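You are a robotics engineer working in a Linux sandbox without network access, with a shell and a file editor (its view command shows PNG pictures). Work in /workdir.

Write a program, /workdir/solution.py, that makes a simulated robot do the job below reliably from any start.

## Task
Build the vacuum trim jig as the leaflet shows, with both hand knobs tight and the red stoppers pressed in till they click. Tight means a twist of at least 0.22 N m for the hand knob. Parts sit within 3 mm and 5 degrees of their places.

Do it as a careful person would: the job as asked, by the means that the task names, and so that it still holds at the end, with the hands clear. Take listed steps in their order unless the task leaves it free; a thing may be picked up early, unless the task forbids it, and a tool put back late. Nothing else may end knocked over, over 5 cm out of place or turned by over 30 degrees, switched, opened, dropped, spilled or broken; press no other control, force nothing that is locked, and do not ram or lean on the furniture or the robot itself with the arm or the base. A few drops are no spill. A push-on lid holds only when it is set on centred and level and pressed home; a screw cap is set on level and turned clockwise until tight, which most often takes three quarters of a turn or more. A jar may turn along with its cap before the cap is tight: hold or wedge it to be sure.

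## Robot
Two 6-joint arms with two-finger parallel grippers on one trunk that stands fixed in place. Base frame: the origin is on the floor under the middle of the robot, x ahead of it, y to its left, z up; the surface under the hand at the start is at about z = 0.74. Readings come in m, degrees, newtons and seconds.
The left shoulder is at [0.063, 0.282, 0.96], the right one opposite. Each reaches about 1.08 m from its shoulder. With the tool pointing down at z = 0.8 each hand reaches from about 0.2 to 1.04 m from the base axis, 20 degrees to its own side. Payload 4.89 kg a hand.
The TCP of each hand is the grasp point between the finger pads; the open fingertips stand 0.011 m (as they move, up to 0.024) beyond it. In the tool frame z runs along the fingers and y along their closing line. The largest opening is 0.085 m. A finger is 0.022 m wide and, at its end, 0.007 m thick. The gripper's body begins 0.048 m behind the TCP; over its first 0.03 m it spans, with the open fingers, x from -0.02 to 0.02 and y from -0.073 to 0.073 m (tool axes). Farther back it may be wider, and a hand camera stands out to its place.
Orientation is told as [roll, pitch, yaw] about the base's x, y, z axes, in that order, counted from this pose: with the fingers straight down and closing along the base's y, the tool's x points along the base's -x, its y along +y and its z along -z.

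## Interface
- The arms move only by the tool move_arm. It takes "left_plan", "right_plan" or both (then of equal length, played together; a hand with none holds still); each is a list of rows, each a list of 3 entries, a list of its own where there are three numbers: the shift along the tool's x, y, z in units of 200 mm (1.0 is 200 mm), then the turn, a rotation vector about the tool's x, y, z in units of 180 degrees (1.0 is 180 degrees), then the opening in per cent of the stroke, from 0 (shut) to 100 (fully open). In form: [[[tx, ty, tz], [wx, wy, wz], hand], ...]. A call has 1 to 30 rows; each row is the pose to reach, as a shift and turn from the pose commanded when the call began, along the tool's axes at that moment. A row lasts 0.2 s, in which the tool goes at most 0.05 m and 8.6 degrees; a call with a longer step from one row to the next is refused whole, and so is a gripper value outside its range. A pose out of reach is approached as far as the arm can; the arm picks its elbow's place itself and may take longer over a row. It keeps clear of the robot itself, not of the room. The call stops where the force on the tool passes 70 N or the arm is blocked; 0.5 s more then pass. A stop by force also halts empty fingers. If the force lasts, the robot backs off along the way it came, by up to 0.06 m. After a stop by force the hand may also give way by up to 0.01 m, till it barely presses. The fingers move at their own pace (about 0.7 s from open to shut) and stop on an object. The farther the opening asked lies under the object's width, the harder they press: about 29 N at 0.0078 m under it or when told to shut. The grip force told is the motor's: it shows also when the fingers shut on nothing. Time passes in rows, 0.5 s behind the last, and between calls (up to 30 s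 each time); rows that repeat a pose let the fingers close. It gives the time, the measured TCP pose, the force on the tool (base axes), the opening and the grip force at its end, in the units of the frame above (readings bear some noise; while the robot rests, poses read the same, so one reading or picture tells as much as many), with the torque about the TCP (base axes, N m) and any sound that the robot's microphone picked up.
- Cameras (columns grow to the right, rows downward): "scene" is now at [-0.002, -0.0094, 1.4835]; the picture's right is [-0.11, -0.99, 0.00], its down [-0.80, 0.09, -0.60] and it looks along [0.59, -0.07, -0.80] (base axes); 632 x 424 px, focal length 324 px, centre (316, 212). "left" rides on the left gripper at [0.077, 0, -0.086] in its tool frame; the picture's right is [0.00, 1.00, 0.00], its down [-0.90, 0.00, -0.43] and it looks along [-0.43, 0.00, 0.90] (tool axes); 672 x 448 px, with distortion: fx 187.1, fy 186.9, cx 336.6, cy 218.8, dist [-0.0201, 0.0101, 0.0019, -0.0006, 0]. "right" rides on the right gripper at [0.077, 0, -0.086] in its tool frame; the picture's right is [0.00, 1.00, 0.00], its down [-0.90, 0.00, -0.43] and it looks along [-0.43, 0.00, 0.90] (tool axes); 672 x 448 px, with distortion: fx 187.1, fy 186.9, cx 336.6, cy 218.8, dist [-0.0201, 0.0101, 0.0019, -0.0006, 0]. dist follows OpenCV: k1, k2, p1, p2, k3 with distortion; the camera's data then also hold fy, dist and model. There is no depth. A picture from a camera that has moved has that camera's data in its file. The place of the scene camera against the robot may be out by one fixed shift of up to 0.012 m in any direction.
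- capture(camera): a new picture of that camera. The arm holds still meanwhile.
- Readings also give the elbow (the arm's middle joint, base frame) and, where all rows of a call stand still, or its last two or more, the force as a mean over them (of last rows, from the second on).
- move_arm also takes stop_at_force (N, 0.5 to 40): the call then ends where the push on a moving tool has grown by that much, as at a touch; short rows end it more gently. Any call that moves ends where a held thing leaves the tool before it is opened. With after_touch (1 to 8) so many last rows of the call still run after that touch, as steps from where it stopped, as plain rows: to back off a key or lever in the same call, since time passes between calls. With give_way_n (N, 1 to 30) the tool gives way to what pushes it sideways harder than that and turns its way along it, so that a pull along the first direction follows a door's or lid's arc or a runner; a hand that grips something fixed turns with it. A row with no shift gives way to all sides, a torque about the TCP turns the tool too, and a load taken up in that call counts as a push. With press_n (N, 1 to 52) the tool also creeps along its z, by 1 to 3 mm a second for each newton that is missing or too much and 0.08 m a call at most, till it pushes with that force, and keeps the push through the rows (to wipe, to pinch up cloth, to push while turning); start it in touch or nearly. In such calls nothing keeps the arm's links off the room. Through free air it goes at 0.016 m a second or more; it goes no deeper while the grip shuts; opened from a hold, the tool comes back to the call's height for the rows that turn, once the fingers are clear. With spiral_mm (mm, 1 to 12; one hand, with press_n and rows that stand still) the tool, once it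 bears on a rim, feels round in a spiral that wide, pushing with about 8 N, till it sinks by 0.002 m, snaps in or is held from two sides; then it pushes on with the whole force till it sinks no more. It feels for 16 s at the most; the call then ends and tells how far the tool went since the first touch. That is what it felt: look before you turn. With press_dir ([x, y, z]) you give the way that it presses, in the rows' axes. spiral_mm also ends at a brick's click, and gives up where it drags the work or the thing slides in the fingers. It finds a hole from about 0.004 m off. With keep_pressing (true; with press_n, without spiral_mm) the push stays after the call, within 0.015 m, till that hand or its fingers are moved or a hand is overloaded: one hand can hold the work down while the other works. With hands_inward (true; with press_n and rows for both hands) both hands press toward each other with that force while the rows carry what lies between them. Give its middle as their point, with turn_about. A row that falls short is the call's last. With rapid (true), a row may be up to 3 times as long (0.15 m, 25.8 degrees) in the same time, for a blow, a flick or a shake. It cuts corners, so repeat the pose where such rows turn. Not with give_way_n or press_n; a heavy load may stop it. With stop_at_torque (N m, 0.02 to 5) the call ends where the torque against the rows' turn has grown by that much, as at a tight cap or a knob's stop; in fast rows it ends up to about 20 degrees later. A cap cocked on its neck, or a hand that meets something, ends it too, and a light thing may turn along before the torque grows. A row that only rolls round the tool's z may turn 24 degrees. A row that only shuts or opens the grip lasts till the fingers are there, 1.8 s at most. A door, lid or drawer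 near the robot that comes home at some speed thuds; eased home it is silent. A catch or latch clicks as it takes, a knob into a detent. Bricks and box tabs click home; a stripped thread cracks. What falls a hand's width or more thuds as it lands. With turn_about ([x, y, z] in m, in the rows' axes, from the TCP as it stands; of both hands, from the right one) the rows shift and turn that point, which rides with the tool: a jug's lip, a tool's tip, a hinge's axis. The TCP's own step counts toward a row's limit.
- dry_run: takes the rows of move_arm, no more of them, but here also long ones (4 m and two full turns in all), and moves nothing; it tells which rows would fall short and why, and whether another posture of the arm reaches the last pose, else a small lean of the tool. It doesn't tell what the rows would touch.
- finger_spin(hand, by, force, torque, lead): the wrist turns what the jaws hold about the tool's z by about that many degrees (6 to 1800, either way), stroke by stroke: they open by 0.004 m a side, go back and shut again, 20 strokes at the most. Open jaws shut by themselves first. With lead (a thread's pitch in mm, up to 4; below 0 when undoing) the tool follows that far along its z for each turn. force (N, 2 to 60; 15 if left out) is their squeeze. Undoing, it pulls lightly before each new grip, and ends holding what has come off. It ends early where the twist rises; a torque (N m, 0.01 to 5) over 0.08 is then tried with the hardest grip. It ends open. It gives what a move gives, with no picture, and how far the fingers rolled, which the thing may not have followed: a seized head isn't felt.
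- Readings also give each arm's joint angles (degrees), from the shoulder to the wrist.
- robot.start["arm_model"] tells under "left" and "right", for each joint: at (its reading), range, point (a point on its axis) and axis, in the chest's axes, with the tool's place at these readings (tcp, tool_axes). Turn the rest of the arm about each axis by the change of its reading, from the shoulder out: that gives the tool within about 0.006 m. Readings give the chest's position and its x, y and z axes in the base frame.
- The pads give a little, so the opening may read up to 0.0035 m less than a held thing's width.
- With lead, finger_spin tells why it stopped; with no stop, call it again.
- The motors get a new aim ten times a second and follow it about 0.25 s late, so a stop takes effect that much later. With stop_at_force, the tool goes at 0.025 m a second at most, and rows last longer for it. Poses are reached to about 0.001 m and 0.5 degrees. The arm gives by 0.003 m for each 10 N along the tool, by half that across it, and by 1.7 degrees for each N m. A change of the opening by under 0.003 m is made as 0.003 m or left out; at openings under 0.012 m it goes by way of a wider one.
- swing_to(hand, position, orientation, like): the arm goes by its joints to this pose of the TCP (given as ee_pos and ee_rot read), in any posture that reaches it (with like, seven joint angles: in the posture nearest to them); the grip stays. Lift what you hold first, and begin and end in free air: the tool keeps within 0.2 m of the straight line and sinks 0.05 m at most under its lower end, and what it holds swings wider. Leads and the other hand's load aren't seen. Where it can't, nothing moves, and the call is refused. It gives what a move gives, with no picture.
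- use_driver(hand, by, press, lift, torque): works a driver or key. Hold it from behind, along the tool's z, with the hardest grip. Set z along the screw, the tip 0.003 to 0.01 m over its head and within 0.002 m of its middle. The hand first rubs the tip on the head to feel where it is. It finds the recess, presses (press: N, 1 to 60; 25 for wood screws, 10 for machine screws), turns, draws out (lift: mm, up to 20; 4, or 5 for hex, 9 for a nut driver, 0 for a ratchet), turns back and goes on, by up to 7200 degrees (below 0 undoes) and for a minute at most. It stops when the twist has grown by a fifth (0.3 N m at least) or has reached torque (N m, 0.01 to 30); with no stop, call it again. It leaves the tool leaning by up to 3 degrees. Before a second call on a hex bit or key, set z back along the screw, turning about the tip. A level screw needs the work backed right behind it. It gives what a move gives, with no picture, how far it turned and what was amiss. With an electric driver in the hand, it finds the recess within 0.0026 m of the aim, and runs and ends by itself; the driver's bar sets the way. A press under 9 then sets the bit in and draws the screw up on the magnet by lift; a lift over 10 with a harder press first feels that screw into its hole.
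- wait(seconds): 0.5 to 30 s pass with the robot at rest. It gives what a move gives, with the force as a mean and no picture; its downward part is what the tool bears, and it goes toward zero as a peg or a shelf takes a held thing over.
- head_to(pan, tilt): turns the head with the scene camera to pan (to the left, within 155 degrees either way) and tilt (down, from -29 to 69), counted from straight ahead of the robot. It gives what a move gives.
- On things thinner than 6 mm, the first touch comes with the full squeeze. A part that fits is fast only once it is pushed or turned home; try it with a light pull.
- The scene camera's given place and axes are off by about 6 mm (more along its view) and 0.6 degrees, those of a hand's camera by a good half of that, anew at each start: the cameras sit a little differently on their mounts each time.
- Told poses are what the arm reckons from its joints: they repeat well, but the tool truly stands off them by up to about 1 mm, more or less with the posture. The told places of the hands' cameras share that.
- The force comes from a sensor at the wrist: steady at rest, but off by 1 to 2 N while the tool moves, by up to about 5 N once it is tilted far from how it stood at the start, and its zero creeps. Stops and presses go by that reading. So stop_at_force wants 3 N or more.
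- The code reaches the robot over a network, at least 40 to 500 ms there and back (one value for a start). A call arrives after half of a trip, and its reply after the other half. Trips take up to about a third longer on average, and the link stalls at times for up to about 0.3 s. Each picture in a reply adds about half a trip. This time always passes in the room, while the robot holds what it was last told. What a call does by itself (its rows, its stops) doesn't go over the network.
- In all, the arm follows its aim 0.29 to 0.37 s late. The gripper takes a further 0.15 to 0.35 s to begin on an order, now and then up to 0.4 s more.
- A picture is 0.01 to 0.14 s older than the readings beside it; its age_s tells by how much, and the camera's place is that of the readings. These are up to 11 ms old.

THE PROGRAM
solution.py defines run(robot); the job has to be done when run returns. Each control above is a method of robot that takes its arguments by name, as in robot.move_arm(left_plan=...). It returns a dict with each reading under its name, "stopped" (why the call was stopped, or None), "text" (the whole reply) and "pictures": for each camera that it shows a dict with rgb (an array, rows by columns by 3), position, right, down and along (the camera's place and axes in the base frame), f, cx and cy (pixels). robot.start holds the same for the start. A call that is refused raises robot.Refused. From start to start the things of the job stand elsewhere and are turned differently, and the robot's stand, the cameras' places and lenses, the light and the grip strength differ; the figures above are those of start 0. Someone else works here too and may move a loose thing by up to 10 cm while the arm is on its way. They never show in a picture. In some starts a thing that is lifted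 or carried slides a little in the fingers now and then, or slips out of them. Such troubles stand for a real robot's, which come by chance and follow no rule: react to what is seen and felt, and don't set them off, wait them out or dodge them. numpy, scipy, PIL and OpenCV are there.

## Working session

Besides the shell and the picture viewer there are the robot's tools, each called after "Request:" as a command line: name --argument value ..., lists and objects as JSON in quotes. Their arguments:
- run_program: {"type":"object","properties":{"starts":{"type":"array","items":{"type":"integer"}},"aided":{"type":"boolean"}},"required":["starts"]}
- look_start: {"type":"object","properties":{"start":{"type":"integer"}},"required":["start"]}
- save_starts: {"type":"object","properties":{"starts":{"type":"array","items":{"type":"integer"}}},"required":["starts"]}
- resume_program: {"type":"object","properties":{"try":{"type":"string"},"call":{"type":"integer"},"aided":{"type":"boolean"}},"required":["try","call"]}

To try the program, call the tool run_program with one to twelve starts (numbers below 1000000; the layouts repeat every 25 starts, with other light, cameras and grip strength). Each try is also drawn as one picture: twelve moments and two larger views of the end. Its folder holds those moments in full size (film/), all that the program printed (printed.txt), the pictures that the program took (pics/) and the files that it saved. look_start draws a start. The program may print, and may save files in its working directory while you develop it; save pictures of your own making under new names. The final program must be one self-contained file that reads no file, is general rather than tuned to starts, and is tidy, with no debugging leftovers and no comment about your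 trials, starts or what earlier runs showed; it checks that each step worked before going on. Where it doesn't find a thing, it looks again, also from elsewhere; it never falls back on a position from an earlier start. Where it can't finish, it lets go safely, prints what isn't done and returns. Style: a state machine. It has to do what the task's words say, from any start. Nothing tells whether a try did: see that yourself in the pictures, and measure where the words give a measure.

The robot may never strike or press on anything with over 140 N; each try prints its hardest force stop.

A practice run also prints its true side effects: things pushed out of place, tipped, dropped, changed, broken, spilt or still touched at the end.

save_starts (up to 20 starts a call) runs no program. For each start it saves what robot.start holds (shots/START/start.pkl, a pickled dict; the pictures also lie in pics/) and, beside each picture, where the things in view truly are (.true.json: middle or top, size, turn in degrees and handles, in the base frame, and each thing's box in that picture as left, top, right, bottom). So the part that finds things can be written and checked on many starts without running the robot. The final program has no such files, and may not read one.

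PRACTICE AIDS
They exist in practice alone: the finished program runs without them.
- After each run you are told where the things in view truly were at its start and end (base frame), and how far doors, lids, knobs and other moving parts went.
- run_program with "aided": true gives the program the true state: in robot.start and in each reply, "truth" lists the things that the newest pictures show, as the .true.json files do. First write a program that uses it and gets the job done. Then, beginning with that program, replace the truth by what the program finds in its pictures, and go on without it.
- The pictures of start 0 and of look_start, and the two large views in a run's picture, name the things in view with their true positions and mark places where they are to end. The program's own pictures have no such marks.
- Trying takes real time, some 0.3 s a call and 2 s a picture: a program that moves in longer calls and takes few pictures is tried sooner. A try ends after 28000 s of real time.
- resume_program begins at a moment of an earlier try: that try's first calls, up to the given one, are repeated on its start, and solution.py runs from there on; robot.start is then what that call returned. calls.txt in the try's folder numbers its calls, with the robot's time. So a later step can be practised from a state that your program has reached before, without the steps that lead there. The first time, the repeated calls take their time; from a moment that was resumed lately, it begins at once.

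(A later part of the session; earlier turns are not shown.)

```bash
cd /workdir; cat src/a_kin.py src/b_shape.py
```

```text
from collections import Counter
from copy import copy
from functools import cache, cached_property
from itertools import pairwise, product, takewhile

import numpy as np
import cv2
from scipy import ndimage, sparse
from scipy.optimize import linear_sum_assignment
from scipy.spatial.transform import Rotation

TABLE = 0.74
UP = np.array([0.0, 0.0, 1.0])
HANDS = ('left', 'right')


# ---------------------------------------------------------------- poses

def turn(axis, degrees):
    """Rotation matrix about 'x', 'y' or 'z'."""
    c, s = np.cos(np.radians(degrees)), np.sin(np.radians(degrees))
    return np.array({'x': [[1, 0, 0], [0, c, -s], [0, s, c]],
                     'y': [[c, 0, s], [0, 1, 0], [-s, 0, c]],
                     'z': [[c, -s, 0], [s, c, 0], [0, 0, 1]]}[axis], float)


def pose(p=(0, 0, 0), R=None):
    T = np.eye(4)
    T[:3, 3] = p
    if R is not None:
        T[:3, :3] = R
    return T


def flat_pose(x, y, z, yaw):
    return pose((x, y, z), turn('z', yaw))


def inverse(T):
    return np.linalg.inv(T)


def apply(T, points):
    return np.asarray(points, float) @ T[:3, :3].T + T[:3, 3]


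def shifted(T, step):
    return pose(T[:3, 3] + step, T[:3, :3])


def turned_about(T, point, degrees):
    """A pose turned about the upright axis through a point."""
    return flat_pose(*point, degrees) @ pose(-point) @ T


def rotvec(R):
    return cv2.Rodrigues(np.ascontiguousarray(R))[0].ravel()


def from_rotvec(w):
    return cv2.Rodrigues(np.asarray(w, float))[0]


def unit(v):
    v = np.asarray(v, float)
    return v / np.maximum(np.linalg.norm(v, axis=-1, keepdims=True), 1e-12)


def angle_between(a, b):
    return np.degrees(np.arccos(np.clip(np.dot(unit(a), unit(b)), -1, 1)))


def aligning(a, b):
    """The least rotation that takes direction a to direction b."""
    axis = np.cross(a, b)
    if np.linalg.norm(axis) < 1e-9:
        return np.eye(3) if np.dot(a, b) > 0 else turn('x', 180)
    return from_rotvec(unit(axis) * np.radians(angle_between(a, b)))


def yaw_of(T):
    return np.degrees(np.arctan2(T[1, 0], T[0, 0]))


def wrap(degrees):
    return (degrees + 180) % 360 - 180


def gap(A, B):
    """Distance (m) and angle (degrees) between two poses."""
    return (np.linalg.norm(A[:3, 3] - B[:3, 3]),
            np.degrees(np.linalg.norm(rotvec(A[:3, :3].T @ B[:3, :3]))))


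# ---------------------------------------------------------------- arm geometry

FINGERS_DOWN = np.diag([-1.0, 1.0, -1.0])
UPPER_ARM, FOREARM, WRIST_SIDE, WRIST_LINK, HAND_LENGTH = 0.425, 0.3922, 0.134, 0.100, 0.242
CAMERA_MOUNT = pose((0.077, 0, -0.086), turn('y', -25.46) @ turn('z', 90))


class Kinematics:
    """One arm, described by its stance: pan, radius, height, pitch, roll and spin of the tool."""

    def __init__(self, hand, start):
        chest = pose(start['chest position'], np.array(start['chest axes']).T)
        self.shoulder = apply(chest, start['arm_model'][hand]['point'][0])
        self.side = 1 if hand == 'left' else -1

    def stance(self, T):
        """The stance of one pose, or of each of many."""
        tcp = T[..., :3, 3] - self.shoulder
        wrist = tcp - HAND_LENGTH * T[..., :3, 2]
        span = np.maximum(np.hypot(wrist[..., 0], wrist[..., 1]), WRIST_SIDE)
        pan = np.arctan2(wrist[..., 1], wrist[..., 0]) + self.side * np.arcsin(WRIST_SIDE / span)
        c, s = np.cos(pan)[..., None], np.sin(pan)[..., None]
        M = T[..., :3, :3] @ FINGERS_DOWN
        ahead, aside = c * M[..., 0, :] + s * M[..., 1, :], c * M[..., 1, :] - s * M[..., 0, :]
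        angles = np.degrees([np.arctan2(ahead[..., 2], M[..., 2, 2]), -np.arcsin(np.clip(aside[..., 2], -1, 1)),
                             np.arctan2(aside[..., 0], aside[..., 1])])
        return np.stack([np.degrees(pan), c[..., 0] * tcp[..., 0] + s[..., 0] * tcp[..., 1], T[..., 2, 3], *angles], -1)

    def tool(self, stance):
        pan, radius, height, pitch, roll, spin = stance
        M = turn('y', pitch) @ turn('x', roll) @ turn('z', spin) @ FINGERS_DOWN
        local = (radius, HAND_LENGTH * M[1, 2] - self.side * WRIST_SIDE, height - self.shoulder[2])
        return pose(self.shoulder + turn('z', pan) @ local, turn('z', pan) @ M)

    def wrist_root(self, stance):
        """Where the forearm ends, in the arm's plane: radius and height from the shoulder."""
        pitch, roll = np.radians(stance[..., 3]), np.radians(stance[..., 4])
        drop = HAND_LENGTH * np.cos(roll)
        return (stance[..., 1] + drop * np.sin(pitch) - WRIST_LINK * np.cos(pitch),
                stance[..., 2] - self.shoulder[2] + drop * np.cos(pitch) + WRIST_LINK * np.sin(pitch))

    def slack(self, stance):
        """How much farther the arm could stretch; below zero where it can't take the stance, or would meet the robot."""
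        radius, height = self.wrist_root(stance)
        within = (np.abs(stance[..., [0, 3, 4, 5]] - (0, 6, 0, 0)) <= (150, 56, 66, 168)).all(-1)
        within &= (radius > 0.09) & (np.hypot(radius, height) > 0.168 + 0.07 * np.sin(np.radians(stance[..., 3])) ** 2)
        within &= (stance[..., 1] > 0.12) & (-self.side * stance[..., 0] < np.minimum(54, 2 + 90 * stance[..., 1]))
        return np.where(within, UPPER_ARM + FOREARM - 0.005 - np.hypot(radius, height), -1.0)

    def reaches(self, T):
        return self.slack(self.stance(T)) >= 0

    def wrist_joints(self, stance):
        """The middles of the wrist's first two housings, for many stances."""
        radius, height = self.wrist_root(stance)
        c, s = np.cos(np.radians(stance[:, 0])), np.sin(np.radians(stance[:, 0]))
        return [self.shoulder + np.c_[c * radius - s * aside, s * radius + c * aside, height]
                for aside in (0, -self.side * WRIST_SIDE)]


# ---------------------------------------------------------------- shapes

MM = 0.001
SIDES = np.array([[np.cos(a), np.sin(a), 0] for a in np.arange(8) * np.pi / 8] + [[0, 0, 1]])
ALONG_X = pose(R=turn('y', 90))


def rounded(length, width, corner=0.0):
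    """Outline of a rectangle with round corners; with equal sizes and half of them as corner, a circle."""
    points = []
    for k, (sx, sy) in enumerate(((1, 1), (-1, 1), (-1, -1), (1, -1))):
        for a in np.radians(90 * k + np.linspace(0, 90, 13 if corner else 1)):
            points.append((sx * (length / 2 - corner) + corner * np.cos(a),
                           sy * (width / 2 - corner) + corner * np.sin(a)))
    return np.array(points + points[:1])


def circle(diameter):
    return rounded(diameter, diameter, diameter / 2)


def resample(line, spacing):
    """Evenly spaced points along a line, the directions there, and the length that each stands for."""
    run = np.r_[0, np.cumsum(np.linalg.norm(np.diff(line, axis=0), axis=1))]
    count = max(int(round(run[-1] / spacing)), 1)
    marks = (np.arange(count) + 0.5) * run[-1] / count
    before, points, after = (np.stack([np.interp(marks + shift, run, c) for c in line.T], 1)
                             for shift in (-0.2, 0, 0.2))
    return points, unit(after - before), np.full(count, run[-1] / count)


def evenly_turned(count):
    """Rotations whose z axes point evenly all round, the first one up."""
    return np.array([turn('z', 137.508 * k) @ turn('x', np.degrees(np.arccos(1 - 2 * k / (count - 1)))) for k in range(count)])


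def crossing(solid, origins, rays):
    """Where rays enter and leave a convex solid, in units of their length."""
    normals, low, high = solid
    origins, rays = (np.asarray(v, np.float32) for v in np.broadcast_arrays(origins, rays))
    start, rate = (normals @ v.reshape(-1, 3).T for v in (origins, rays))
    rate[rate == 0] = 1e-9
    a, b = (low - start) / rate, (high - start) / rate
    return np.minimum(a, b).max(0).reshape(rays.shape[:-1]), np.maximum(a, b).min(0).reshape(rays.shape[:-1])


class Hull:
    """Convex pieces, each bounded along the same directions, for telling how far apart two bodies are."""

    def __init__(self, pieces, normals):
        size = max(map(len, pieces))
        self.corners = np.float32([np.resize(piece, (size, 3)) for piece in pieces]).transpose(1, 0, 2)
        self.normals = np.float32(normals)
        extent = self.corners @ self.normals.T
        self.low, self.high = extent.min(0), extent.max(0)

    def beyond(self, other, poses):
        """How far each piece of another hull, at each of the poses, lies outside each piece of this one."""
        poses = np.float32(poses)
        normals = self.normals @ poses[:, :3].transpose(2, 1, 0)
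        extent = (other.corners.reshape(-1, 3) @ normals[:3].reshape(3, -1)).reshape(*other.corners.shape[:2], -1, len(poses))
        low, high = extent.min(0) + normals[3], extent.max(0) + normals[3]
        return np.maximum(low - self.high[:, None, :, None], self.low[:, None, :, None] - high).max(2)

    def distance(self, other, poses):
        """For each piece of another hull and each of its poses: at least how far it is from this hull."""
        return np.maximum(self.beyond(other, poses), other.beyond(self, inverse(poses)).transpose(1, 0, 2)).min(0)


class Shape:
    """Convex solids, with the edges and the coloured faces that a camera sees of them. Built in mm."""

    def __init__(self, spacing):
        self.spacing = spacing
        self.solids = []
        self.edges = np.zeros((0, 7))      # point, direction, length
        self.barrels = np.zeros((0, 8))    # point on the axis, axis, radius, length
        self.balls = []                    # middle, radius
        self.faces = np.zeros((0, 7))      # point, normal, area
        self.colours = np.zeros(0, object)
        self.pieces = []                   # corners of each solid
        self.prints = []                   # outlines of printed areas

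    def line(self, points, frame=np.eye(4), spacing=None):
        at, along, length = resample(np.array(points, float), spacing or self.spacing)
        self.edges = np.r_[self.edges, np.c_[apply(frame, at * MM), along @ frame[:3, :3].T, length * MM]]

    def loop(self, outline, z, at=(0, 0), frame=np.eye(4)):
        spacing = min(self.spacing, np.ptp(outline, axis=0).max() / 4)
        self.line(np.c_[outline + at, np.full(len(outline), z)], frame, spacing)

    def paint(self, outline, z, colour, at=(0, 0), frame=np.eye(4)):
        """Draws an outline on a face and gives what it encloses another colour, or none."""
        self.loop(outline, z, at, frame)
        local = apply(inverse(frame), self.faces[:, :3]) / MM
        contour = (outline + at).astype(np.float32)
        inside = [abs(p[2] - z) < 0.1 and cv2.pointPolygonTest(contour, tuple(p[:2]), False) > 0 for p in local]
        self.colours[inside] = colour

    def solid(self, outline, low, high, at=(0, 0), frame=np.eye(4)):
        corners = np.concatenate([np.c_[outline + at, np.full(len(outline), z)] for z in (low, high)])
        corners = apply(frame, corners * MM)
        normals = SIDES @ frame[:3, :3].T
        extent = normals @ corners.T
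        bounds = extent.min(1, keepdims=True) + 0.3 * MM, extent.max(1, keepdims=True) - 0.3 * MM
        self.solids.append([np.float32(a) for a in (normals, *bounds)])
        self.pieces.append(corners[::3] if len(outline) > 5 else corners)

    def skin(self, outline, low, high, colour, at=(0, 0), frame=np.eye(4)):
        step = self.spacing * 1.5
        across = [resample(np.array([[a], [b]]), step) for a, b in zip(outline.min(0), outline.max(0))]
        contour = outline.astype(np.float32)
        area = across[0][2][0] * across[1][2][0]
        rows = [(x, y, z, 0, 0, side, area) for x in across[0][0][:, 0] for y in across[1][0][:, 0]
                if cv2.pointPolygonTest(contour, (x, y), False) > 0 for z, side in ((low, -1), (high, 1))]
        levels, _, heights = resample(np.array([[low], [high]], float), step)
        rows += [(*p, z, d[1], -d[0], 0, length * heights[0])
                 for p, d, length in zip(*resample(outline, step)) for z in levels[:, 0]]
        rows = np.array(rows)
        rows[:, :2] += at
        faces = np.c_[apply(frame, rows[:, :3] * MM), rows[:, 3:6] @ frame[:3, :3].T, rows[:, 6] * MM * MM]
        self.faces = np.r_[self.faces, faces]
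        self.colours = np.r_[self.colours, np.full(len(faces), colour, object)]

    def block(self, length, width, low, high, colour, corner=0.0, at=(0, 0), frame=np.eye(4), bevel=0.0):
        outline = rounded(length - 2 * bevel, width - 2 * bevel, corner - bevel)
        self.solid(outline, low + bevel, high - bevel, at, frame)
        self.skin(outline, low, high, colour, at, frame)
        self.loop(outline, low + bevel, at, frame)
        self.loop(outline, high - bevel, at, frame)
        for x, y in {(sx * (length / 2 - corner) + at[0], sy * (width / 2 - corner) + at[1])
                     for sx in (-1, 1) for sy in (-1, 1)}:
            upright = np.array([(x, y, low), (x, y, high)], float)
            if corner:
                points, along, lengths = resample(upright, self.spacing)
                self.barrels = np.r_[self.barrels, np.c_[apply(frame, points * MM), along @ frame[:3, :3].T,
                                                         np.full(len(points), corner * MM), lengths * MM]]
            else:
                self.line(upright, frame)

    def rod(self, diameter, low, high, colour, at=(0, 0), frame=np.eye(4)):
        self.block(diameter, diameter, low, high, colour, diameter / 2, at, frame)

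    def ball(self, diameter, z, colour):
        self.solid(circle(0.85 * diameter), z - 0.35 * diameter, z + 0.35 * diameter)
        normals = evenly_turned(60)[:, :, 2]
        self.faces = np.r_[self.faces, np.c_[(normals * diameter / 2 + z * UP) * MM, normals, np.full(60, np.pi * (diameter * MM) ** 2 / 60)]]
        self.colours = np.r_[self.colours, np.full(60, colour, object)]
        self.balls.append((np.array([0, 0, z * MM]), diameter / 2 * MM))
        self.pieces[-1] = np.r_[self.pieces[-1], [[0, 0, (z + diameter / 2) * MM]]]

    @cached_property
    def corners(self):
        return np.concatenate(self.pieces)

    @cached_property
    def hull(self):
        return Hull(self.pieces, np.unique(np.concatenate([solid[0] for solid in self.solids]).round(5), axis=0))

    @cached_property
    def middle(self):
        return (self.corners.min(0) + self.corners.max(0)) / 2

    @cached_property
    def radius(self):
        return np.linalg.norm(self.corners - self.middle, axis=1).max()

    def hides(self, points, eye):
        """Whether the solids lie between the points and the eye."""
        hidden = np.zeros(np.broadcast_shapes(points.shape, eye.shape)[:-1], bool)
        for solid in self.solids:
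            enter, leave = crossing(solid, points, eye - points)
            hidden |= (enter < leave) & (leave > 0) & (enter < 1)
        return hidden

    def gleam(self, eyes, ups, areas):
        """For each eye: the areas of the face points, weighed by how much more than others they mirror the ceiling."""
        normals, sights = self.faces[:, 3:6], unit(eyes[:, None] - self.faces[:, :3])
        mirrored = 2 * (sights * normals).sum(-1, keepdims=True) * normals - sights
        gleam, areas = np.clip((mirrored * ups[:, None]).sum(-1), -0.3, 0.7), areas * (self.colours == 'steel')
        return areas * (gleam - (areas * gleam).sum(1, keepdims=True) / (areas.sum(1, keepdims=True) + 1e-12))

    def outline(self, eyes):
        """For each eye: the points of all edges, their directions and their lengths, zero where hidden."""
        eyes = eyes[:, None]
        groups = [(self.edges[:, :3], self.edges[:, 3:6], self.edges[:, 6])]
        middle, axis, radius = self.barrels[:, :3], self.barrels[:, 3:6], self.barrels[:, 6:7]
        sideways = np.cross(axis, eyes - middle)
        sine = np.minimum(radius / np.maximum(np.linalg.norm(sideways, axis=-1, keepdims=True), 1e-9), 1)
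        sideways = unit(sideways)
        for sign in (-1, 1):
            outward = sine * np.cross(sideways, axis) + sign * np.sqrt(1 - sine ** 2) * sideways
            groups.append((middle + radius * outward, axis, self.barrels[:, 7] * (sine[..., 0] < 1)))
        for middle, radius in self.balls:
            sight = unit(eyes - middle)
            first = unit(np.cross(sight, (0.31, 0.17, 0.93)))
            angles = np.arange(20)[:, None] * np.pi / 10
            outward = np.cos(angles) * first + np.sin(angles) * np.cross(sight, first)
            groups.append((middle + radius * outward, np.cross(sight, outward), np.full(20, radius * np.pi / 10)))
        points, along, length = (
            np.concatenate([np.broadcast_to(group[k], (len(eyes), group[2].shape[-1], *tail)) for group in groups], 1)
            for k, tail in enumerate(((3,), (3,), ())))
        return points, along, length * ~self.hides(points, eyes)

    def showing(self, eyes):
        """For each eye: the area that each face point shows to it."""
        points, eyes = self.faces[:, :3], eyes[:, None]
        facing = np.maximum((unit(eyes - points) * self.faces[:, 3:6]).sum(-1), 0)
        return facing * self.faces[:, 6] * self.colours.astype(bool) * ~self.hides(points, eyes)
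```

```bash
cd /workdir; cat src/c_parts.py src/d_hand.py
```

```text
# ---------------------------------------------------------------- the parts

def base_shape():
    shape = Shape(4.0)
    shape.block(350, 190, 3, 25, 'wood', corner=6)
    shape.paint(rounded(160.3, 20), 25, 'yellow', (0, -79))
    shape.prints.append(np.c_[rounded(76, 18) + (0, -79), np.full(5, 25)] * MM)
    for side in (-1, 1):
        shape.paint(rounded(261.2, 17), 25, None, (0, 52 * side))
        shape.paint(circle(16.5), 25, None, (153 * side, 66))
        shape.paint(circle(8.5), 25, None, (153 * side, -66))
        shape.rod(7.7, 30, 112.5, None, (80 * side, 0))
    return shape


def rack_shape():
    shape = Shape(4.0)
    shape.block(340, 90, 0, 19, 'board', corner=5)
    for y in (-24, 24):
        for x, diameter in ((-140, 11.6), (-84, 9.6), (84, 12.7), (140, 17.8)):
            shape.paint(circle(diameter), 19, None, (x, y))
        for x in (-28, 28):
            shape.rod(6, 19, 25, None, (x, y))
    return shape


def rest_shape():
    shape = Shape(4.0)
    shape.block(80, 16, 0, 4, 'wood')
    for x in (-45, 45):
        shape.block(10, 120, 0, 14, 'wood', at=(x, 0))
    return shape


def leaflet_shape():
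    shape = Shape(8.0)
    page = pose((0, -0.0965, 0.002), turn('x', 62))
    shape.block(420, 297, -3, 0, 'white', at=(0, 148.5), frame=page)
    shape.prints.append(apply(page, np.c_[rounded(460, 320) + (0, 155), np.zeros(5)] * MM))
    shape.solid(rounded(420, 100), 0, 160, (0, 47))
    return shape


def backdrop_shape():
    """What the hands keep out of: the back of the bench, where other things stand, and the wall behind it."""
    shape = Shape(8.0)
    shape.solid(rounded(1600, 200), 0, 50, (0, 365))
    shape.solid(rounded(1600, 200), 0, 190, (0, 390))
    shape.solid(rounded(1600, 200), 0, 900, (0, 500))
    return shape


def long_wall_shape():
    shape = Shape(3.0)
    shape.solid(rounded(260, 11), 0, 63, (0, -2.5))
    shape.skin(rounded(260, 16), 0, 63, 'brown')
    top = [(-130, -8), (-130, 8)]
    for x in (-115, 0, 115):
        top += [(x - 8, 8), (x - 8, 3), (x + 8, 3), (x + 8, 8)]
    top += [(130, 8), (130, -8), (-130, -8)]
    for a, b in zip(top, top[1:]):
        if a[1] == b[1] == 8:
            shape.solid(rounded(b[0] - a[0], 10), 0, 63, ((a[0] + b[0]) / 2, 3))
        if a[1] != 3:
            shape.line([(*a, 0), (*a, 63)])
        for z in (0, 63):
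            shape.line([(*a, z), (*b, z)], spacing=2.0 if np.hypot(*np.subtract(a, b)) < 20 else 4.0)
    return shape


def cross_wall_shape(holes=False, nipple=False):
    shape = Shape(3.0)
    shape.block(15, 97, 0, 55, 'wood')
    if holes:
        for x in (-7.5, 7.5):
            for y in (-22, 22):
                shape.paint(circle(24), x, None, (-24.5, y), ALONG_X)
    if nipple:
        shape.paint(circle(7.5), -7.5, None, (-27, 0), ALONG_X)
        shape.rod(17.5, 7.5, 12, 'brass', (-27, 0), ALONG_X)
        shape.rod(11.5, 12, 29.3, 'brass', (-27, 0), ALONG_X)
    return shape


def gasket_shape():
    shape = Shape(4.0)
    shape.skin(rounded(260, 120), 0, 4, 'green')
    for z in (0, 4):
        shape.loop(rounded(260, 120), z)
        shape.paint(rounded(132, 88), z, None)
        for side in (-1, 1):
            shape.paint(rounded(13, 88), z, None, (100.5 * side, 0))
    for side in (-1, 1):
        for z in (0, 4):
            shape.paint(circle(9.6), z, None, (80 * side, 0))
        shape.solid(rounded(260, 16), 0, 4, (0, 52 * side))
        shape.solid(rounded(28, 100), 0, 4, (80 * side, 0))
        shape.solid(rounded(23, 100), 0, 4, (118.5 * side, 0))
    return shape


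def nest_shape():
    shape = Shape(4.0)
    shape.block(270, 128, 0, 12, 'black', corner=10)
    shape.block(96, 42, 12, 28, 'black', corner=10)
    shape.paint(rounded(250.8, 110.8, 15.9), 12, None)
    shape.paint(rounded(245.2, 105.2, 13.1), 12, 'black')
    for side in (-1, 1):
        shape.paint(circle(9.9), 12, None, (80 * side, 0))
        shape.paint(circle(12), 12, None, (62 * side, -32))
        shape.paint(circle(10.5), 28, None, (28 * side, 0))
    return shape


def crown_shape():
    shape = Shape(2.5)
    shape.block(96, 42, 0, 22, 'yellow', corner=10)
    shape.paint(rounded(84.3, 30.3, 9.5), 22, None)
    shape.paint(rounded(79.7, 25.7, 7.2), 22, 'yellow')
    for side in (-1, 1):
        for z in (0, 22):
            shape.paint(circle(11), z, None, (28 * side, 0))
    return shape


def turned_shape(colour, steps, bore=None):
    """A round part from its steps, each a diameter and the height of its top."""
    shape, low = Shape(1.8), 0
    for diameter, high in steps:
        shape.rod(diameter, low, high, colour)
        low = high
    for z in (0, low) if bore else ():
        shape.paint(circle(bore), z, None)
    return shape


def ball_shape():
    shape = turned_shape('steel', [(7.5, 14), (15.5, 24), (6, 28.5)])
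    shape.ball(12, 34, 'steel')
    return shape


def knob_shape():
    shape = Shape(2.2)
    shape.rod(18, 0, 2, 'brass')
    shape.paint(circle(8), 0, None)
    shape.rod(19.6, 2, 14, 'black')
    shape.block(44, 12, 14, 30, 'black', corner=3, bevel=0.4)
    return shape


SHAPES = {'base': base_shape(), 'rack': rack_shape(), 'rest': rest_shape(), 'leaflet': leaflet_shape(),
          'backdrop': backdrop_shape(), 'long wall': long_wall_shape(),
          'plain wall': cross_wall_shape(), 'baffle': cross_wall_shape(holes=True),
          'hose wall': cross_wall_shape(nipple=True), 'gasket': gasket_shape(), 'nest': nest_shape(),
          'crown': crown_shape(), 'ball': ball_shape(), 'knob': knob_shape(),
          'bushing': turned_shape('brass', [(15.6, 15.5), (24, 24)], bore=9.3),
          'stopper': turned_shape('red', [(10.6, 9), (17.6, 21)]),
          'ring': turned_shape('steel', [(22, 10)], bore=8.6), 'dowel': turned_shape('steel', [(9.2, 34)])}


# ---------------------------------------------------------------- the hand's own shape

def fingertip(width):
    """How far the fingertips stand beyond the TCP at an opening."""
    return np.sqrt(0.0605 ** 2 - (width / 2 - 0.0051) ** 2) - 0.0362


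def finger_prisms(width):
    """Pad, backing and linkage of the finger on the +y side: outlines in y and z, and half widths in x (mm)."""
    inner, tip = width / 2 / MM, fingertip(width) / MM
    knee = np.interp(inner, (0, 24, 43), (56, 64, 61)), np.interp(inner, (0, 24, 43), (-61, -73, -86))
    return [([(inner, tip), (inner + 7, tip), (inner + 7, tip - 38), (inner, tip - 38)], 11),
            ([(inner + 7, tip - 5), (inner + 13, tip - 6), (inner + 13, tip - 38), (inner + 7, tip - 38)], 8),
            ([(inner + 2, tip - 37), (inner + 15, tip - 37), (inner + 29, tip - 44), (inner + 29, tip - 54),
              (inner + 2, tip - 54)], 16),
            ([(inner + 29, tip - 46), (knee[0] + 8, knee[1] + 2), (knee[0] + 4, knee[1] - 7),
              (knee[0] - 9, knee[1] - 3), (inner + 17, tip - 50)], 19),
            ([(inner + 2, tip - 48), (inner + 15, tip - 52), (22, -82), (6, -80)], 19.5)]


def prism(outline, half, offset=0.0):
    """Corners of a prism over an outline in the tool's y and z, from sizes in mm."""
    return np.concatenate([np.c_[np.full(len(outline), offset + x), outline] for x in (-half, half)]) * MM


def finger_hulls(width):
    """The convex pieces of both fingers and the palm, in the tool's frame."""
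    hulls = [prism(np.array(outline) * (side, 1), half) for outline, half in finger_prisms(width) for side in (-1, 1)]
    return hulls + [np.r_[prism([(-19, -47), (19, -47)], 12), prism([(-38, -75), (38, -75), (38, -97), (-38, -97)], 19)]]


@cache
def hand_hull(narrow, wide):
    """The hand as its fingers go from one opening to another, and the room that each of its pieces wants."""
    pieces = [np.r_[a, b] for a, b in zip(finger_hulls(narrow), finger_hulls(wide))]
    pieces += [np.concatenate([np.c_[circle(78)[::5], np.full(11, z)] for z in (-93, -300)]) * MM,
               prism(rounded(42, 100) + (0, -136), 14, -42), prism(rounded(52, 34) + (0, -100), 16, 83),
               prism(rounded(36, 40) + (0, -125), 25, 55)]
    wanted = np.array([0, 0, 0.3, 0.3, 2, 2, 3, 3, 2, 2, 3, 8, 6, 6, 8]) * MM
    return Hull(pieces, np.concatenate([np.roll(SIDES[1:8], k, 1) for k in range(3)])), wanted[:, None]


WRIST_HOUSING = Hull([0.068 * np.concatenate([np.roll(sign * SIDES[:8], k, 1) for k in range(3) for sign in (-1, 1)])], SIDES)
```

```bash
cd /workdir; cat src/e_view.py
```

```text
# ---------------------------------------------------------------- pictures

HUES = {'red': (-20, 17, 0.35), 'brown': (17, 51, 0.2), 'board': (42, 63, 0.22), 'wood': (48, 92, 0.17),
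        'brass': (66, 110, 0.35), 'yellow': (68, 110, 0.38), 'green': (125, 175, 0.22)}
GLOSS = 3.0    # the weight of steel's lights and shades against its edges and its colour


def ramp(value, low, high):
    return np.clip((value - low) / (high - low), 0, 1)


def likeness(colour, rgb):
    """How well pixels, scaled so that the bench is 1, agree with a material's colour: from 0 to 1."""
    red, green, blue = np.moveaxis(np.log(np.maximum(rgb, 0) + 0.08), -1, 0)
    light, depth = (red + green + blue) / 3, np.hypot(red - green, green - blue)
    if colour == 'black':
        return ramp(light, 0, -0.5) * ramp(depth + 0.25 * np.minimum(light, 0), 0.2, 0.08)
    if colour == 'steel':
        return ramp(depth + 0.15 * np.minimum(light, 0), 0.36, 0.16) * ramp(light, -1.2, -0.7)
    if colour == 'grey':
        return ramp(depth, 0.26, 0.12)
    if colour == 'white':
        return ramp(np.minimum(np.minimum(red, green), blue), 0.05, 0.45)
    hue = np.degrees(np.arctan2(green - blue, red - green))
    low, high, least = HUES[colour]
    least = least * (1 - 0.55 * ramp(light, 0.3, 0.6))
    return ramp(hue, low - 4, low + 4) * ramp(hue, high + 4, high - 4) * ramp(depth, 0.7 * least, 1.3 * least)


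def worth_of(colour, rgb, strange):
    """What pixels say for a part of a colour: much where they agree with it and nothing else explains them."""
    alike = likeness(colour, rgb)
    if colour == 'steel':
        return strange * (0.2 + 0.55 * alike * ramp(rgb.mean(-1), 0.7, 1.3)) - 0.6 * (1 - alike) * (1 - strange)
    against, favour = {'wood': (0.3, 0.05), 'black': (0.5, 0.45)}.get(colour, (0.6, 0.6))
    return favour * alike * strange - against * (1 - alike)


def edge_field(image, scale):
    """Edge strength from 0 to 1 as a vector at twice the edge normal's angle, in two channels."""
    dx, dy = (cv2.Sobel(image, cv2.CV_32F, *order, scale=1 / 8) for order in ((1, 0), (0, 1)))
    xx, yy, xy = (dx * dx).sum(-1), (dy * dy).sum(-1), (dx * dy).sum(-1)
    return np.dstack([xx - yy, 2 * xy]) / (xx + yy + scale ** 2)[..., None]


def read(image, pixels, mode=cv2.INTER_LINEAR):
    return cv2.remap(image, np.float32(pixels), None, mode, borderMode=cv2.BORDER_REPLICATE)


def doubled(along):
    """The edge field that edges with these directions in the picture would give."""
    x, y = np.moveaxis(unit(along), -1, 0)
    return np.stack([y * y - x * x, -2 * x * y], -1)


class Camera:
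    """What stays the same from picture to picture: a camera's place on its hand and its colour of the bench."""

    def __init__(self):
        self.mount = CAMERA_MOUNT.copy()
        self.white = np.full(3, 128, np.float32)

    def balance(self, views, points):
        """Takes the commonest colour at these points of the bench as neutral."""
        samples = []
        for view in views:
            pixels = view.project(points)
            samples.append(view.sample(pixels[None])[0][view.shows(pixels)] * self.white)
        samples = np.concatenate(samples) + 1
        samples = samples[samples[:, 1] > 0.5 * np.median(samples[:, 1])]
        tints = np.diff(np.log(samples), axis=1)
        tint = np.zeros(2)
        for width in (0.25, 0.2, 0.15, 0.1, 0.07, 0.05, 0.05):
            near = np.linalg.norm(tints - tint, axis=1) < width
            tint = np.median(tints[near], axis=0) if near.any() else tint
        self.white = np.float32(np.median(samples[near] if near.any() else samples, axis=0))


class View:
    """One picture, and where it was taken from."""

    def __init__(self, picture, camera, width=None):
        self.rgb, self.camera = picture['rgb'], camera
        told = pose(picture['position'], np.array([picture[k] for k in ('right', 'down', 'along')]).T)
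        told[:3, :3] = from_rotvec(rotvec(told[:3, :3]))
        self.tool = told @ inverse(CAMERA_MOUNT)
        self.focal = np.array([picture['f'], picture.get('fy', picture['f'])])
        self.centre = np.array([picture['cx'], picture['cy']])
        self.distortion = picture.get('dist', np.zeros(5))
        self.width = width
        self.known_edges = self.strange = self.shine = None
        self.mask_fingers()

    @property
    def place(self):
        return self.tool @ self.camera.mount

    @property
    def eye(self):
        return self.place[:3, 3]

    @cached_property
    def smooth(self):
        return cv2.GaussianBlur(self.rgb.astype(np.float32), (0, 0), 0.6)

    def mask_fingers(self):
        hidden = np.zeros(self.rgb.shape[:2], np.uint8)
        for corners in [] if self.width is None else finger_hulls(self.width):
            local = apply(inverse(self.camera.mount), corners)
            pixels = local[:, :2] / np.maximum(local[:, 2:], 0.004) * self.focal + self.centre
            cv2.fillConvexPoly(hidden, cv2.convexHull(np.rint(pixels).astype(np.int32)), 1)
        self.open = np.pad(cv2.dilate(hidden, np.ones((5, 5), np.uint8))[3:-3, 3:-3] == 0, 3)

    def project(self, points):
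        local = apply(inverse(self.place), points)
        depth = np.maximum(local[..., 2], 0.2 * np.hypot(local[..., 0], local[..., 1]) + 1e-6)
        x, y = local[..., 0] / depth, local[..., 1] / depth
        k1, k2, p1, p2, _ = self.distortion
        r = x * x + y * y
        gain = 1 + r * (k1 + k2 * r)
        bent = np.stack([x * gain + 2 * p1 * x * y + p2 * (r + 2 * x * x),
                         y * gain + 2 * p2 * x * y + p1 * (r + 2 * y * y)], -1)
        return bent * self.focal + self.centre

    def shows(self, pixels):
        column, row = (np.clip(np.rint(pixels[..., k]), 0, self.open.shape[1 - k] - 1).astype(int) for k in (0, 1))
        return self.open[row, column]

    def sees(self, points, others=()):
        seen = self.shows(self.project(points))
        seen[seen] = ~hidden_by(others, points[seen], self.eye)
        return seen

    def sample(self, pixels, mode=cv2.INTER_LINEAR):
        return read(self.smooth, pixels, mode) / self.camera.white

    def discounting(self, known):
        """This view, with maps of the edges that known things make and of the pixels that they don't explain."""
        view, rgb = copy(self), self.smooth / self.camera.white
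        view.known_edges = np.zeros((*self.open.shape, 2), np.float32)
        usual, bare = np.zeros(self.open.shape, np.float32), self.open.copy()
        for thing in known:
            if not self.shows(self.project(apply(thing.pose, thing.shape.edges[:, :3]))).any():
                continue
            points, along, _ = visible_edges(self, thing, [t for t in known if t is not thing])
            pixels, half = self.project(points), along * thing.shape.spacing * MM / 2
            ends = np.stack([self.project(points - half), self.project(points + half)], 1)
            for (a, b), direction in zip(np.rint(ends).astype(int).tolist(), doubled(ends[:, 1] - pixels).tolist()):
                cv2.line(view.known_edges, a, b, direction, 4)
            cover = self.cover([apply(thing.pose, piece) for piece in thing.shape.pieces])
            bare &= cv2.erode(cover, np.ones((5, 5), np.uint8)) == 0
            inside = cv2.dilate(cover, np.ones((5, 5), np.uint8)) > 0
            for colour in set(thing.shape.colours) - {None}:
                usual[inside] = np.maximum(usual[inside], likeness(colour, rgb[inside]))
            usual[self.cover([apply(thing.pose, outline) for outline in thing.shape.prints]) > 0] = 2
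        light = np.log(rgb.mean(2) + 0.08)
        grey = np.float32(likeness('grey', rgb) * bare)
        level = cv2.GaussianBlur(light * grey, (0, 0), 20) / (cv2.GaussianBlur(grey, (0, 0), 20) + 1e-3)
        view.strange = np.float32(1 - np.maximum(usual, grey * ramp(np.abs(light - level + 0.04), 0.36, 0.16)))
        view.shine = np.float32(np.clip(light - level, -0.5, 0.5 * likeness('steel', rgb)) * (1 - np.minimum(usual, 1)))
        return view

    def cover(self, hulls):
        """A mask of the pixels that convex bodies cover."""
        mask = np.zeros(self.rgb.shape[:2], np.uint8)
        for corners in hulls:
            pixels = self.project(np.r_[corners, (corners + np.roll(corners, 1, 0)) / 2])
            cv2.fillConvexPoly(mask, cv2.convexHull(np.rint(pixels).astype(np.int32)), 1)
        return mask


class Thing:
    """A part or a piece of the bench's furniture, and where it is."""

    def __init__(self, kind, T):
        self.kind, self.shape, self.pose = kind, SHAPES[kind], T

    @property
    def middle(self):
        return apply(self.pose, self.shape.middle)

    @property
    def corners(self):
        return apply(self.pose, self.shape.corners)

    def touches(self, point, margin):
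        local = apply(inverse(self.pose), point)[:, None]
        return any(np.maximum(normals @ local - high, low - normals @ local).max() < margin
                   for normals, low, high in self.shape.solids)


def clearance(hull, poses, things, enough=0.015):
    """For each piece of a hull and each of its poses: how far it is from the things and the bench, up to enough."""
    least = np.zeros((hull.corners.shape[1], len(poses)))
    for first in range(0, len(poses), 1000):
        batch, part = poses[first:first + 1000], least[:, first:first + 1000]
        extent = hull.corners @ np.float32(batch[:, :3, :3]).transpose(2, 1, 0).reshape(3, -1)
        low, high = (bound.reshape(-1, 3, len(batch)) + batch[:, :3, 3].T for bound in (extent.min(0), extent.max(0)))
        part[:] = np.minimum(low[:, 2] - TABLE, enough)
        for thing in things:
            corners = thing.corners[..., None]
            near = ((low < corners.max(0) + enough) & (high > corners.min(0) - enough)).all(1).any(0)
            if near.any():
                part[:, near] = np.minimum(part[:, near], thing.shape.hull.distance(hull, inverse(thing.pose) @ batch[near]))
    return least


def hidden_by(things, points, eye):
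    """Whether any of the things lies between the points and the eye."""
    hidden = np.zeros(len(points), bool)
    sights = unit(points - eye)
    for thing in things:
        towards = thing.middle - eye
        near = np.flatnonzero((sights @ towards) ** 2 > towards @ towards - thing.shape.radius ** 2)
        if len(near):
            back = inverse(thing.pose)
            hidden[near] |= thing.shape.hides(apply(back, points[near]), apply(back, eye))
    return hidden


# ---------------------------------------------------------------- fitting shapes to pictures

def visible_edges(view, thing, others):
    """Points on the edges that a view shows of a thing, their directions, and the lengths they stand for."""
    T = thing.pose
    points, along, length = (a[0] for a in thing.shape.outline(apply(inverse(T), view.eye)[None]))
    points, along = apply(T, points), along @ T[:3, :3].T
    seen = length > 0
    seen[seen] = view.sees(points[seen], others)
    return points[seen], along[seen], length[seen]


def edge_offsets(view, thing, reach, others=()):
    """Looks across each visible edge of a thing, by reach pixels, for the edge in the picture.

    Gives a row for each edge point: the point, how its offset grows as it moves (pixels per m),
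    the offset, how clear the edge is there, and the length that the point stands for.
    """
    points, along, length = visible_edges(view, thing, others)
    if not len(points):
        return np.zeros((0, 9))
    pixels = view.project(points)
    rates = (view.project(points[:, None] + np.eye(3) * 1e-4) - pixels[:, None]) / 1e-4
    tangent = np.einsum('ni,nij->nj', along, rates)
    span = np.minimum(np.linalg.norm(tangent, axis=1) * length / 3, 1.5)
    tangent = unit(tangent)
    normal = tangent[:, ::-1] * (1, -1)
    span *= view.shows(pixels + 2 * normal) & view.shows(pixels - 2 * normal)
    if view.known_edges is not None:
        known = read(view.known_edges, pixels[None], cv2.INTER_NEAREST)[0]
        span *= ramp((known * doubled(tangent)).sum(1), 0.85, 0.4)
    steps = np.arange(-np.ceil(reach * 2) - 3, np.ceil(reach * 2) + 4) / 2
    line = pixels[:, None] + steps[:, None] * normal[:, None]
    before, after = (view.sample(line + side * tangent[:, None], cv2.INTER_CUBIC) for side in (-0.6, 0.6))
    profile = (before + after) / 2
    slope = np.linalg.norm(profile[:, 2:] - profile[:, :-2], axis=2)
    skew = np.linalg.norm(after - before, axis=2)[:, 2:-2] / 1.2
    left, middle, right = slope[:, :-2], slope[:, 1:-1], slope[:, 2:]
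    clear = np.maximum(middle ** 2 - 1.5 * skew ** 2, 0) / (middle ** 2 + 0.05 ** 2)
    clear *= (middle >= left) & (middle >= right)
    pick = np.arange(len(points)), (clear * middle ** 0.3 * np.exp(-(steps[2:-2] / reach) ** 2)).argmax(1)
    bend = np.maximum(2 * middle[pick] - left[pick] - right[pick], 1e-6)
    offset = steps[2:-2][pick[1]] + np.clip((right[pick] - left[pick]) / bend / 4, -0.25, 0.25)
    return np.c_[points, np.einsum('nij,nj->ni', rates, normal), offset, clear[pick], span]


def levers(rows, about):
    """How the offsets of edge points grow with a shift and a turn about a point."""
    return np.c_[rows[:, 3:6], np.cross(rows[:, :3] - about, rows[:, 3:6])]


def robust_step(J, rows, reach, prior, pull=0):
    """Least squares that lets go of stray edges; prior and pull draw the answer to where it is expected."""
    offset, step = rows[:, 6], np.zeros(J.shape[1])
    for _ in range(4):
        weight = rows[:, 7] * rows[:, 8] / (1 + ((offset - J @ step) / (0.35 * reach)) ** 2) ** 2
        step = np.linalg.solve(J.T @ (J * weight[:, None]) + prior, J.T @ (weight * offset) + pull)
    return step


def twisted(T, twist, about):
    R = from_rotvec(twist[3:])
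    return pose(R @ (T[:3, 3] - about) + about + twist[:3], R @ T[:3, :3])


def spread(shift, degrees):
    """Expected errors of a pose along and about three axes."""
    return np.r_[np.broadcast_to(shift, 3), np.radians(np.broadcast_to(degrees, 3))]


FLAT = spread((0.02, 0.02, 1e-5), (0.001, 0.001, 10))
NUDGED = spread((0.003, 0.003, 1e-5), (0.001, 0.001, 3))
FREE = spread(0.01, 20)
WIDE, NEAR = (7, 5, 3.5, 2.5, 1.8, 1.4), (3.5, 2.5, 1.8, 1.4, 1.4)


def refine(views, group, errors, reaches, others=(), axes=np.eye(3)):
    """Moves a group of things as one body till their edges lie on those in the pictures."""
    turned = np.kron(np.eye(2), axes)
    prior, total = turned @ np.diag(errors ** -2.0) @ turned.T, np.zeros(6)
    for reach in reaches:
        about = group[0].middle
        rows = np.concatenate([edge_offsets(view, thing, reach, [t for t in (*group, *others) if t is not thing])
                               for view in views for thing in group])
        step = robust_step(levers(rows, about), rows, reach, prior, -prior @ total)
        total += step
        for thing in group:
            thing.pose = twisted(thing.pose, step, about)


def calibrate(views, things, reaches):
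    """Finds where the cameras truly sit on the hands, together with things that lie flat on the bench."""
    cameras = list(dict.fromkeys(view.camera for view in views))
    prior = np.diag(np.concatenate([FLAT] * len(things) + [spread(0.006, 0.3)] * len(cameras)) ** -2.0)
    for reach in reaches:
        blocks, jacobians = [], []
        for view in views:
            for k, thing in enumerate(things):
                rows = edge_offsets(view, thing, reach, [t for t in things if t is not thing])
                J = np.zeros((len(rows), len(things) + len(cameras), 6))
                J[:, k] = levers(rows, thing.middle)
                J[:, len(things) + cameras.index(view.camera)] = (
                    -levers(rows, view.eye) @ np.kron(np.eye(2), view.place[:3, :3]))
                blocks.append(rows)
                jacobians.append(J.reshape(len(rows), len(prior)))
        steps = robust_step(np.concatenate(jacobians), np.concatenate(blocks), reach, prior).reshape(-1, 6)
        for thing, step in zip(things, steps):
            thing.pose = twisted(thing.pose, step, thing.middle)
        for camera, step in zip(cameras, steps[len(things):]):
            camera.mount = camera.mount @ pose(step[:3], from_rotvec(step[3:]))
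    for view in views:
        view.mask_fingers()


class Rating:
    """How well pictures bear out a thing at its pose: the shares of its edges and its colour that they show."""

    def __init__(self, views, thing, others=()):
        found = agreed = self.length = self.area = self.evidence = 0.0
        shape = thing.shape
        self.gloss = 0  #D
        for view in views:
            rows = edge_offsets(view, thing, 1.4, others)
            pixels = view.project(rows[:, :3])
            crowd = np.exp(-((pixels[:, None] - pixels) ** 2).sum(-1) / 4) @ rows[:, 8] * 0.85
            length = rows[:, 8] / np.maximum(crowd, 1)
            found += length @ (rows[:, 7] * np.exp(-rows[:, 6] ** 2))
            self.length += length.sum()
            points = apply(thing.pose, shape.faces[:, :3])
            area = shape.showing(apply(inverse(thing.pose), view.eye)[None])[0]
            area[area > 0] *= view.sees(points[area > 0], others)
            area *= (view.focal[0] / np.linalg.norm(points - view.eye, axis=1) / 3) ** 2
            if view.shine is not None and 'steel' in shape.colours:
                gleam = shape.gleam(apply(inverse(thing.pose), view.eye)[None], thing.pose[None, 2, :3], area[None])[0]
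                self.evidence += GLOSS * gleam @ read(view.shine, view.project(points)[None])[0]
                self.gloss += gleam @ read(view.shine, view.project(points)[None])[0]  #D
            for colour in set(shape.colours[area > 0]):
                mine = (shape.colours == colour) & (area > 0)
                pixels = view.project(points[mine])[None]
                rgb, strange = view.sample(pixels)[0], 1 if view.strange is None else read(view.strange, pixels)[0]
                agreed += area[mine] @ likeness(colour, rgb)
                self.evidence += area[mine] @ worth_of(colour, rgb, np.maximum(strange, 0))
            self.area += area.sum()
        self.edges = found / max(self.length, 1)
        self.colour = agreed / max(self.area, 1)
        self.evidence += found - 0.3 * self.length
        self.borne_out = self.edges + 0.5 * self.colour > 0.88
```

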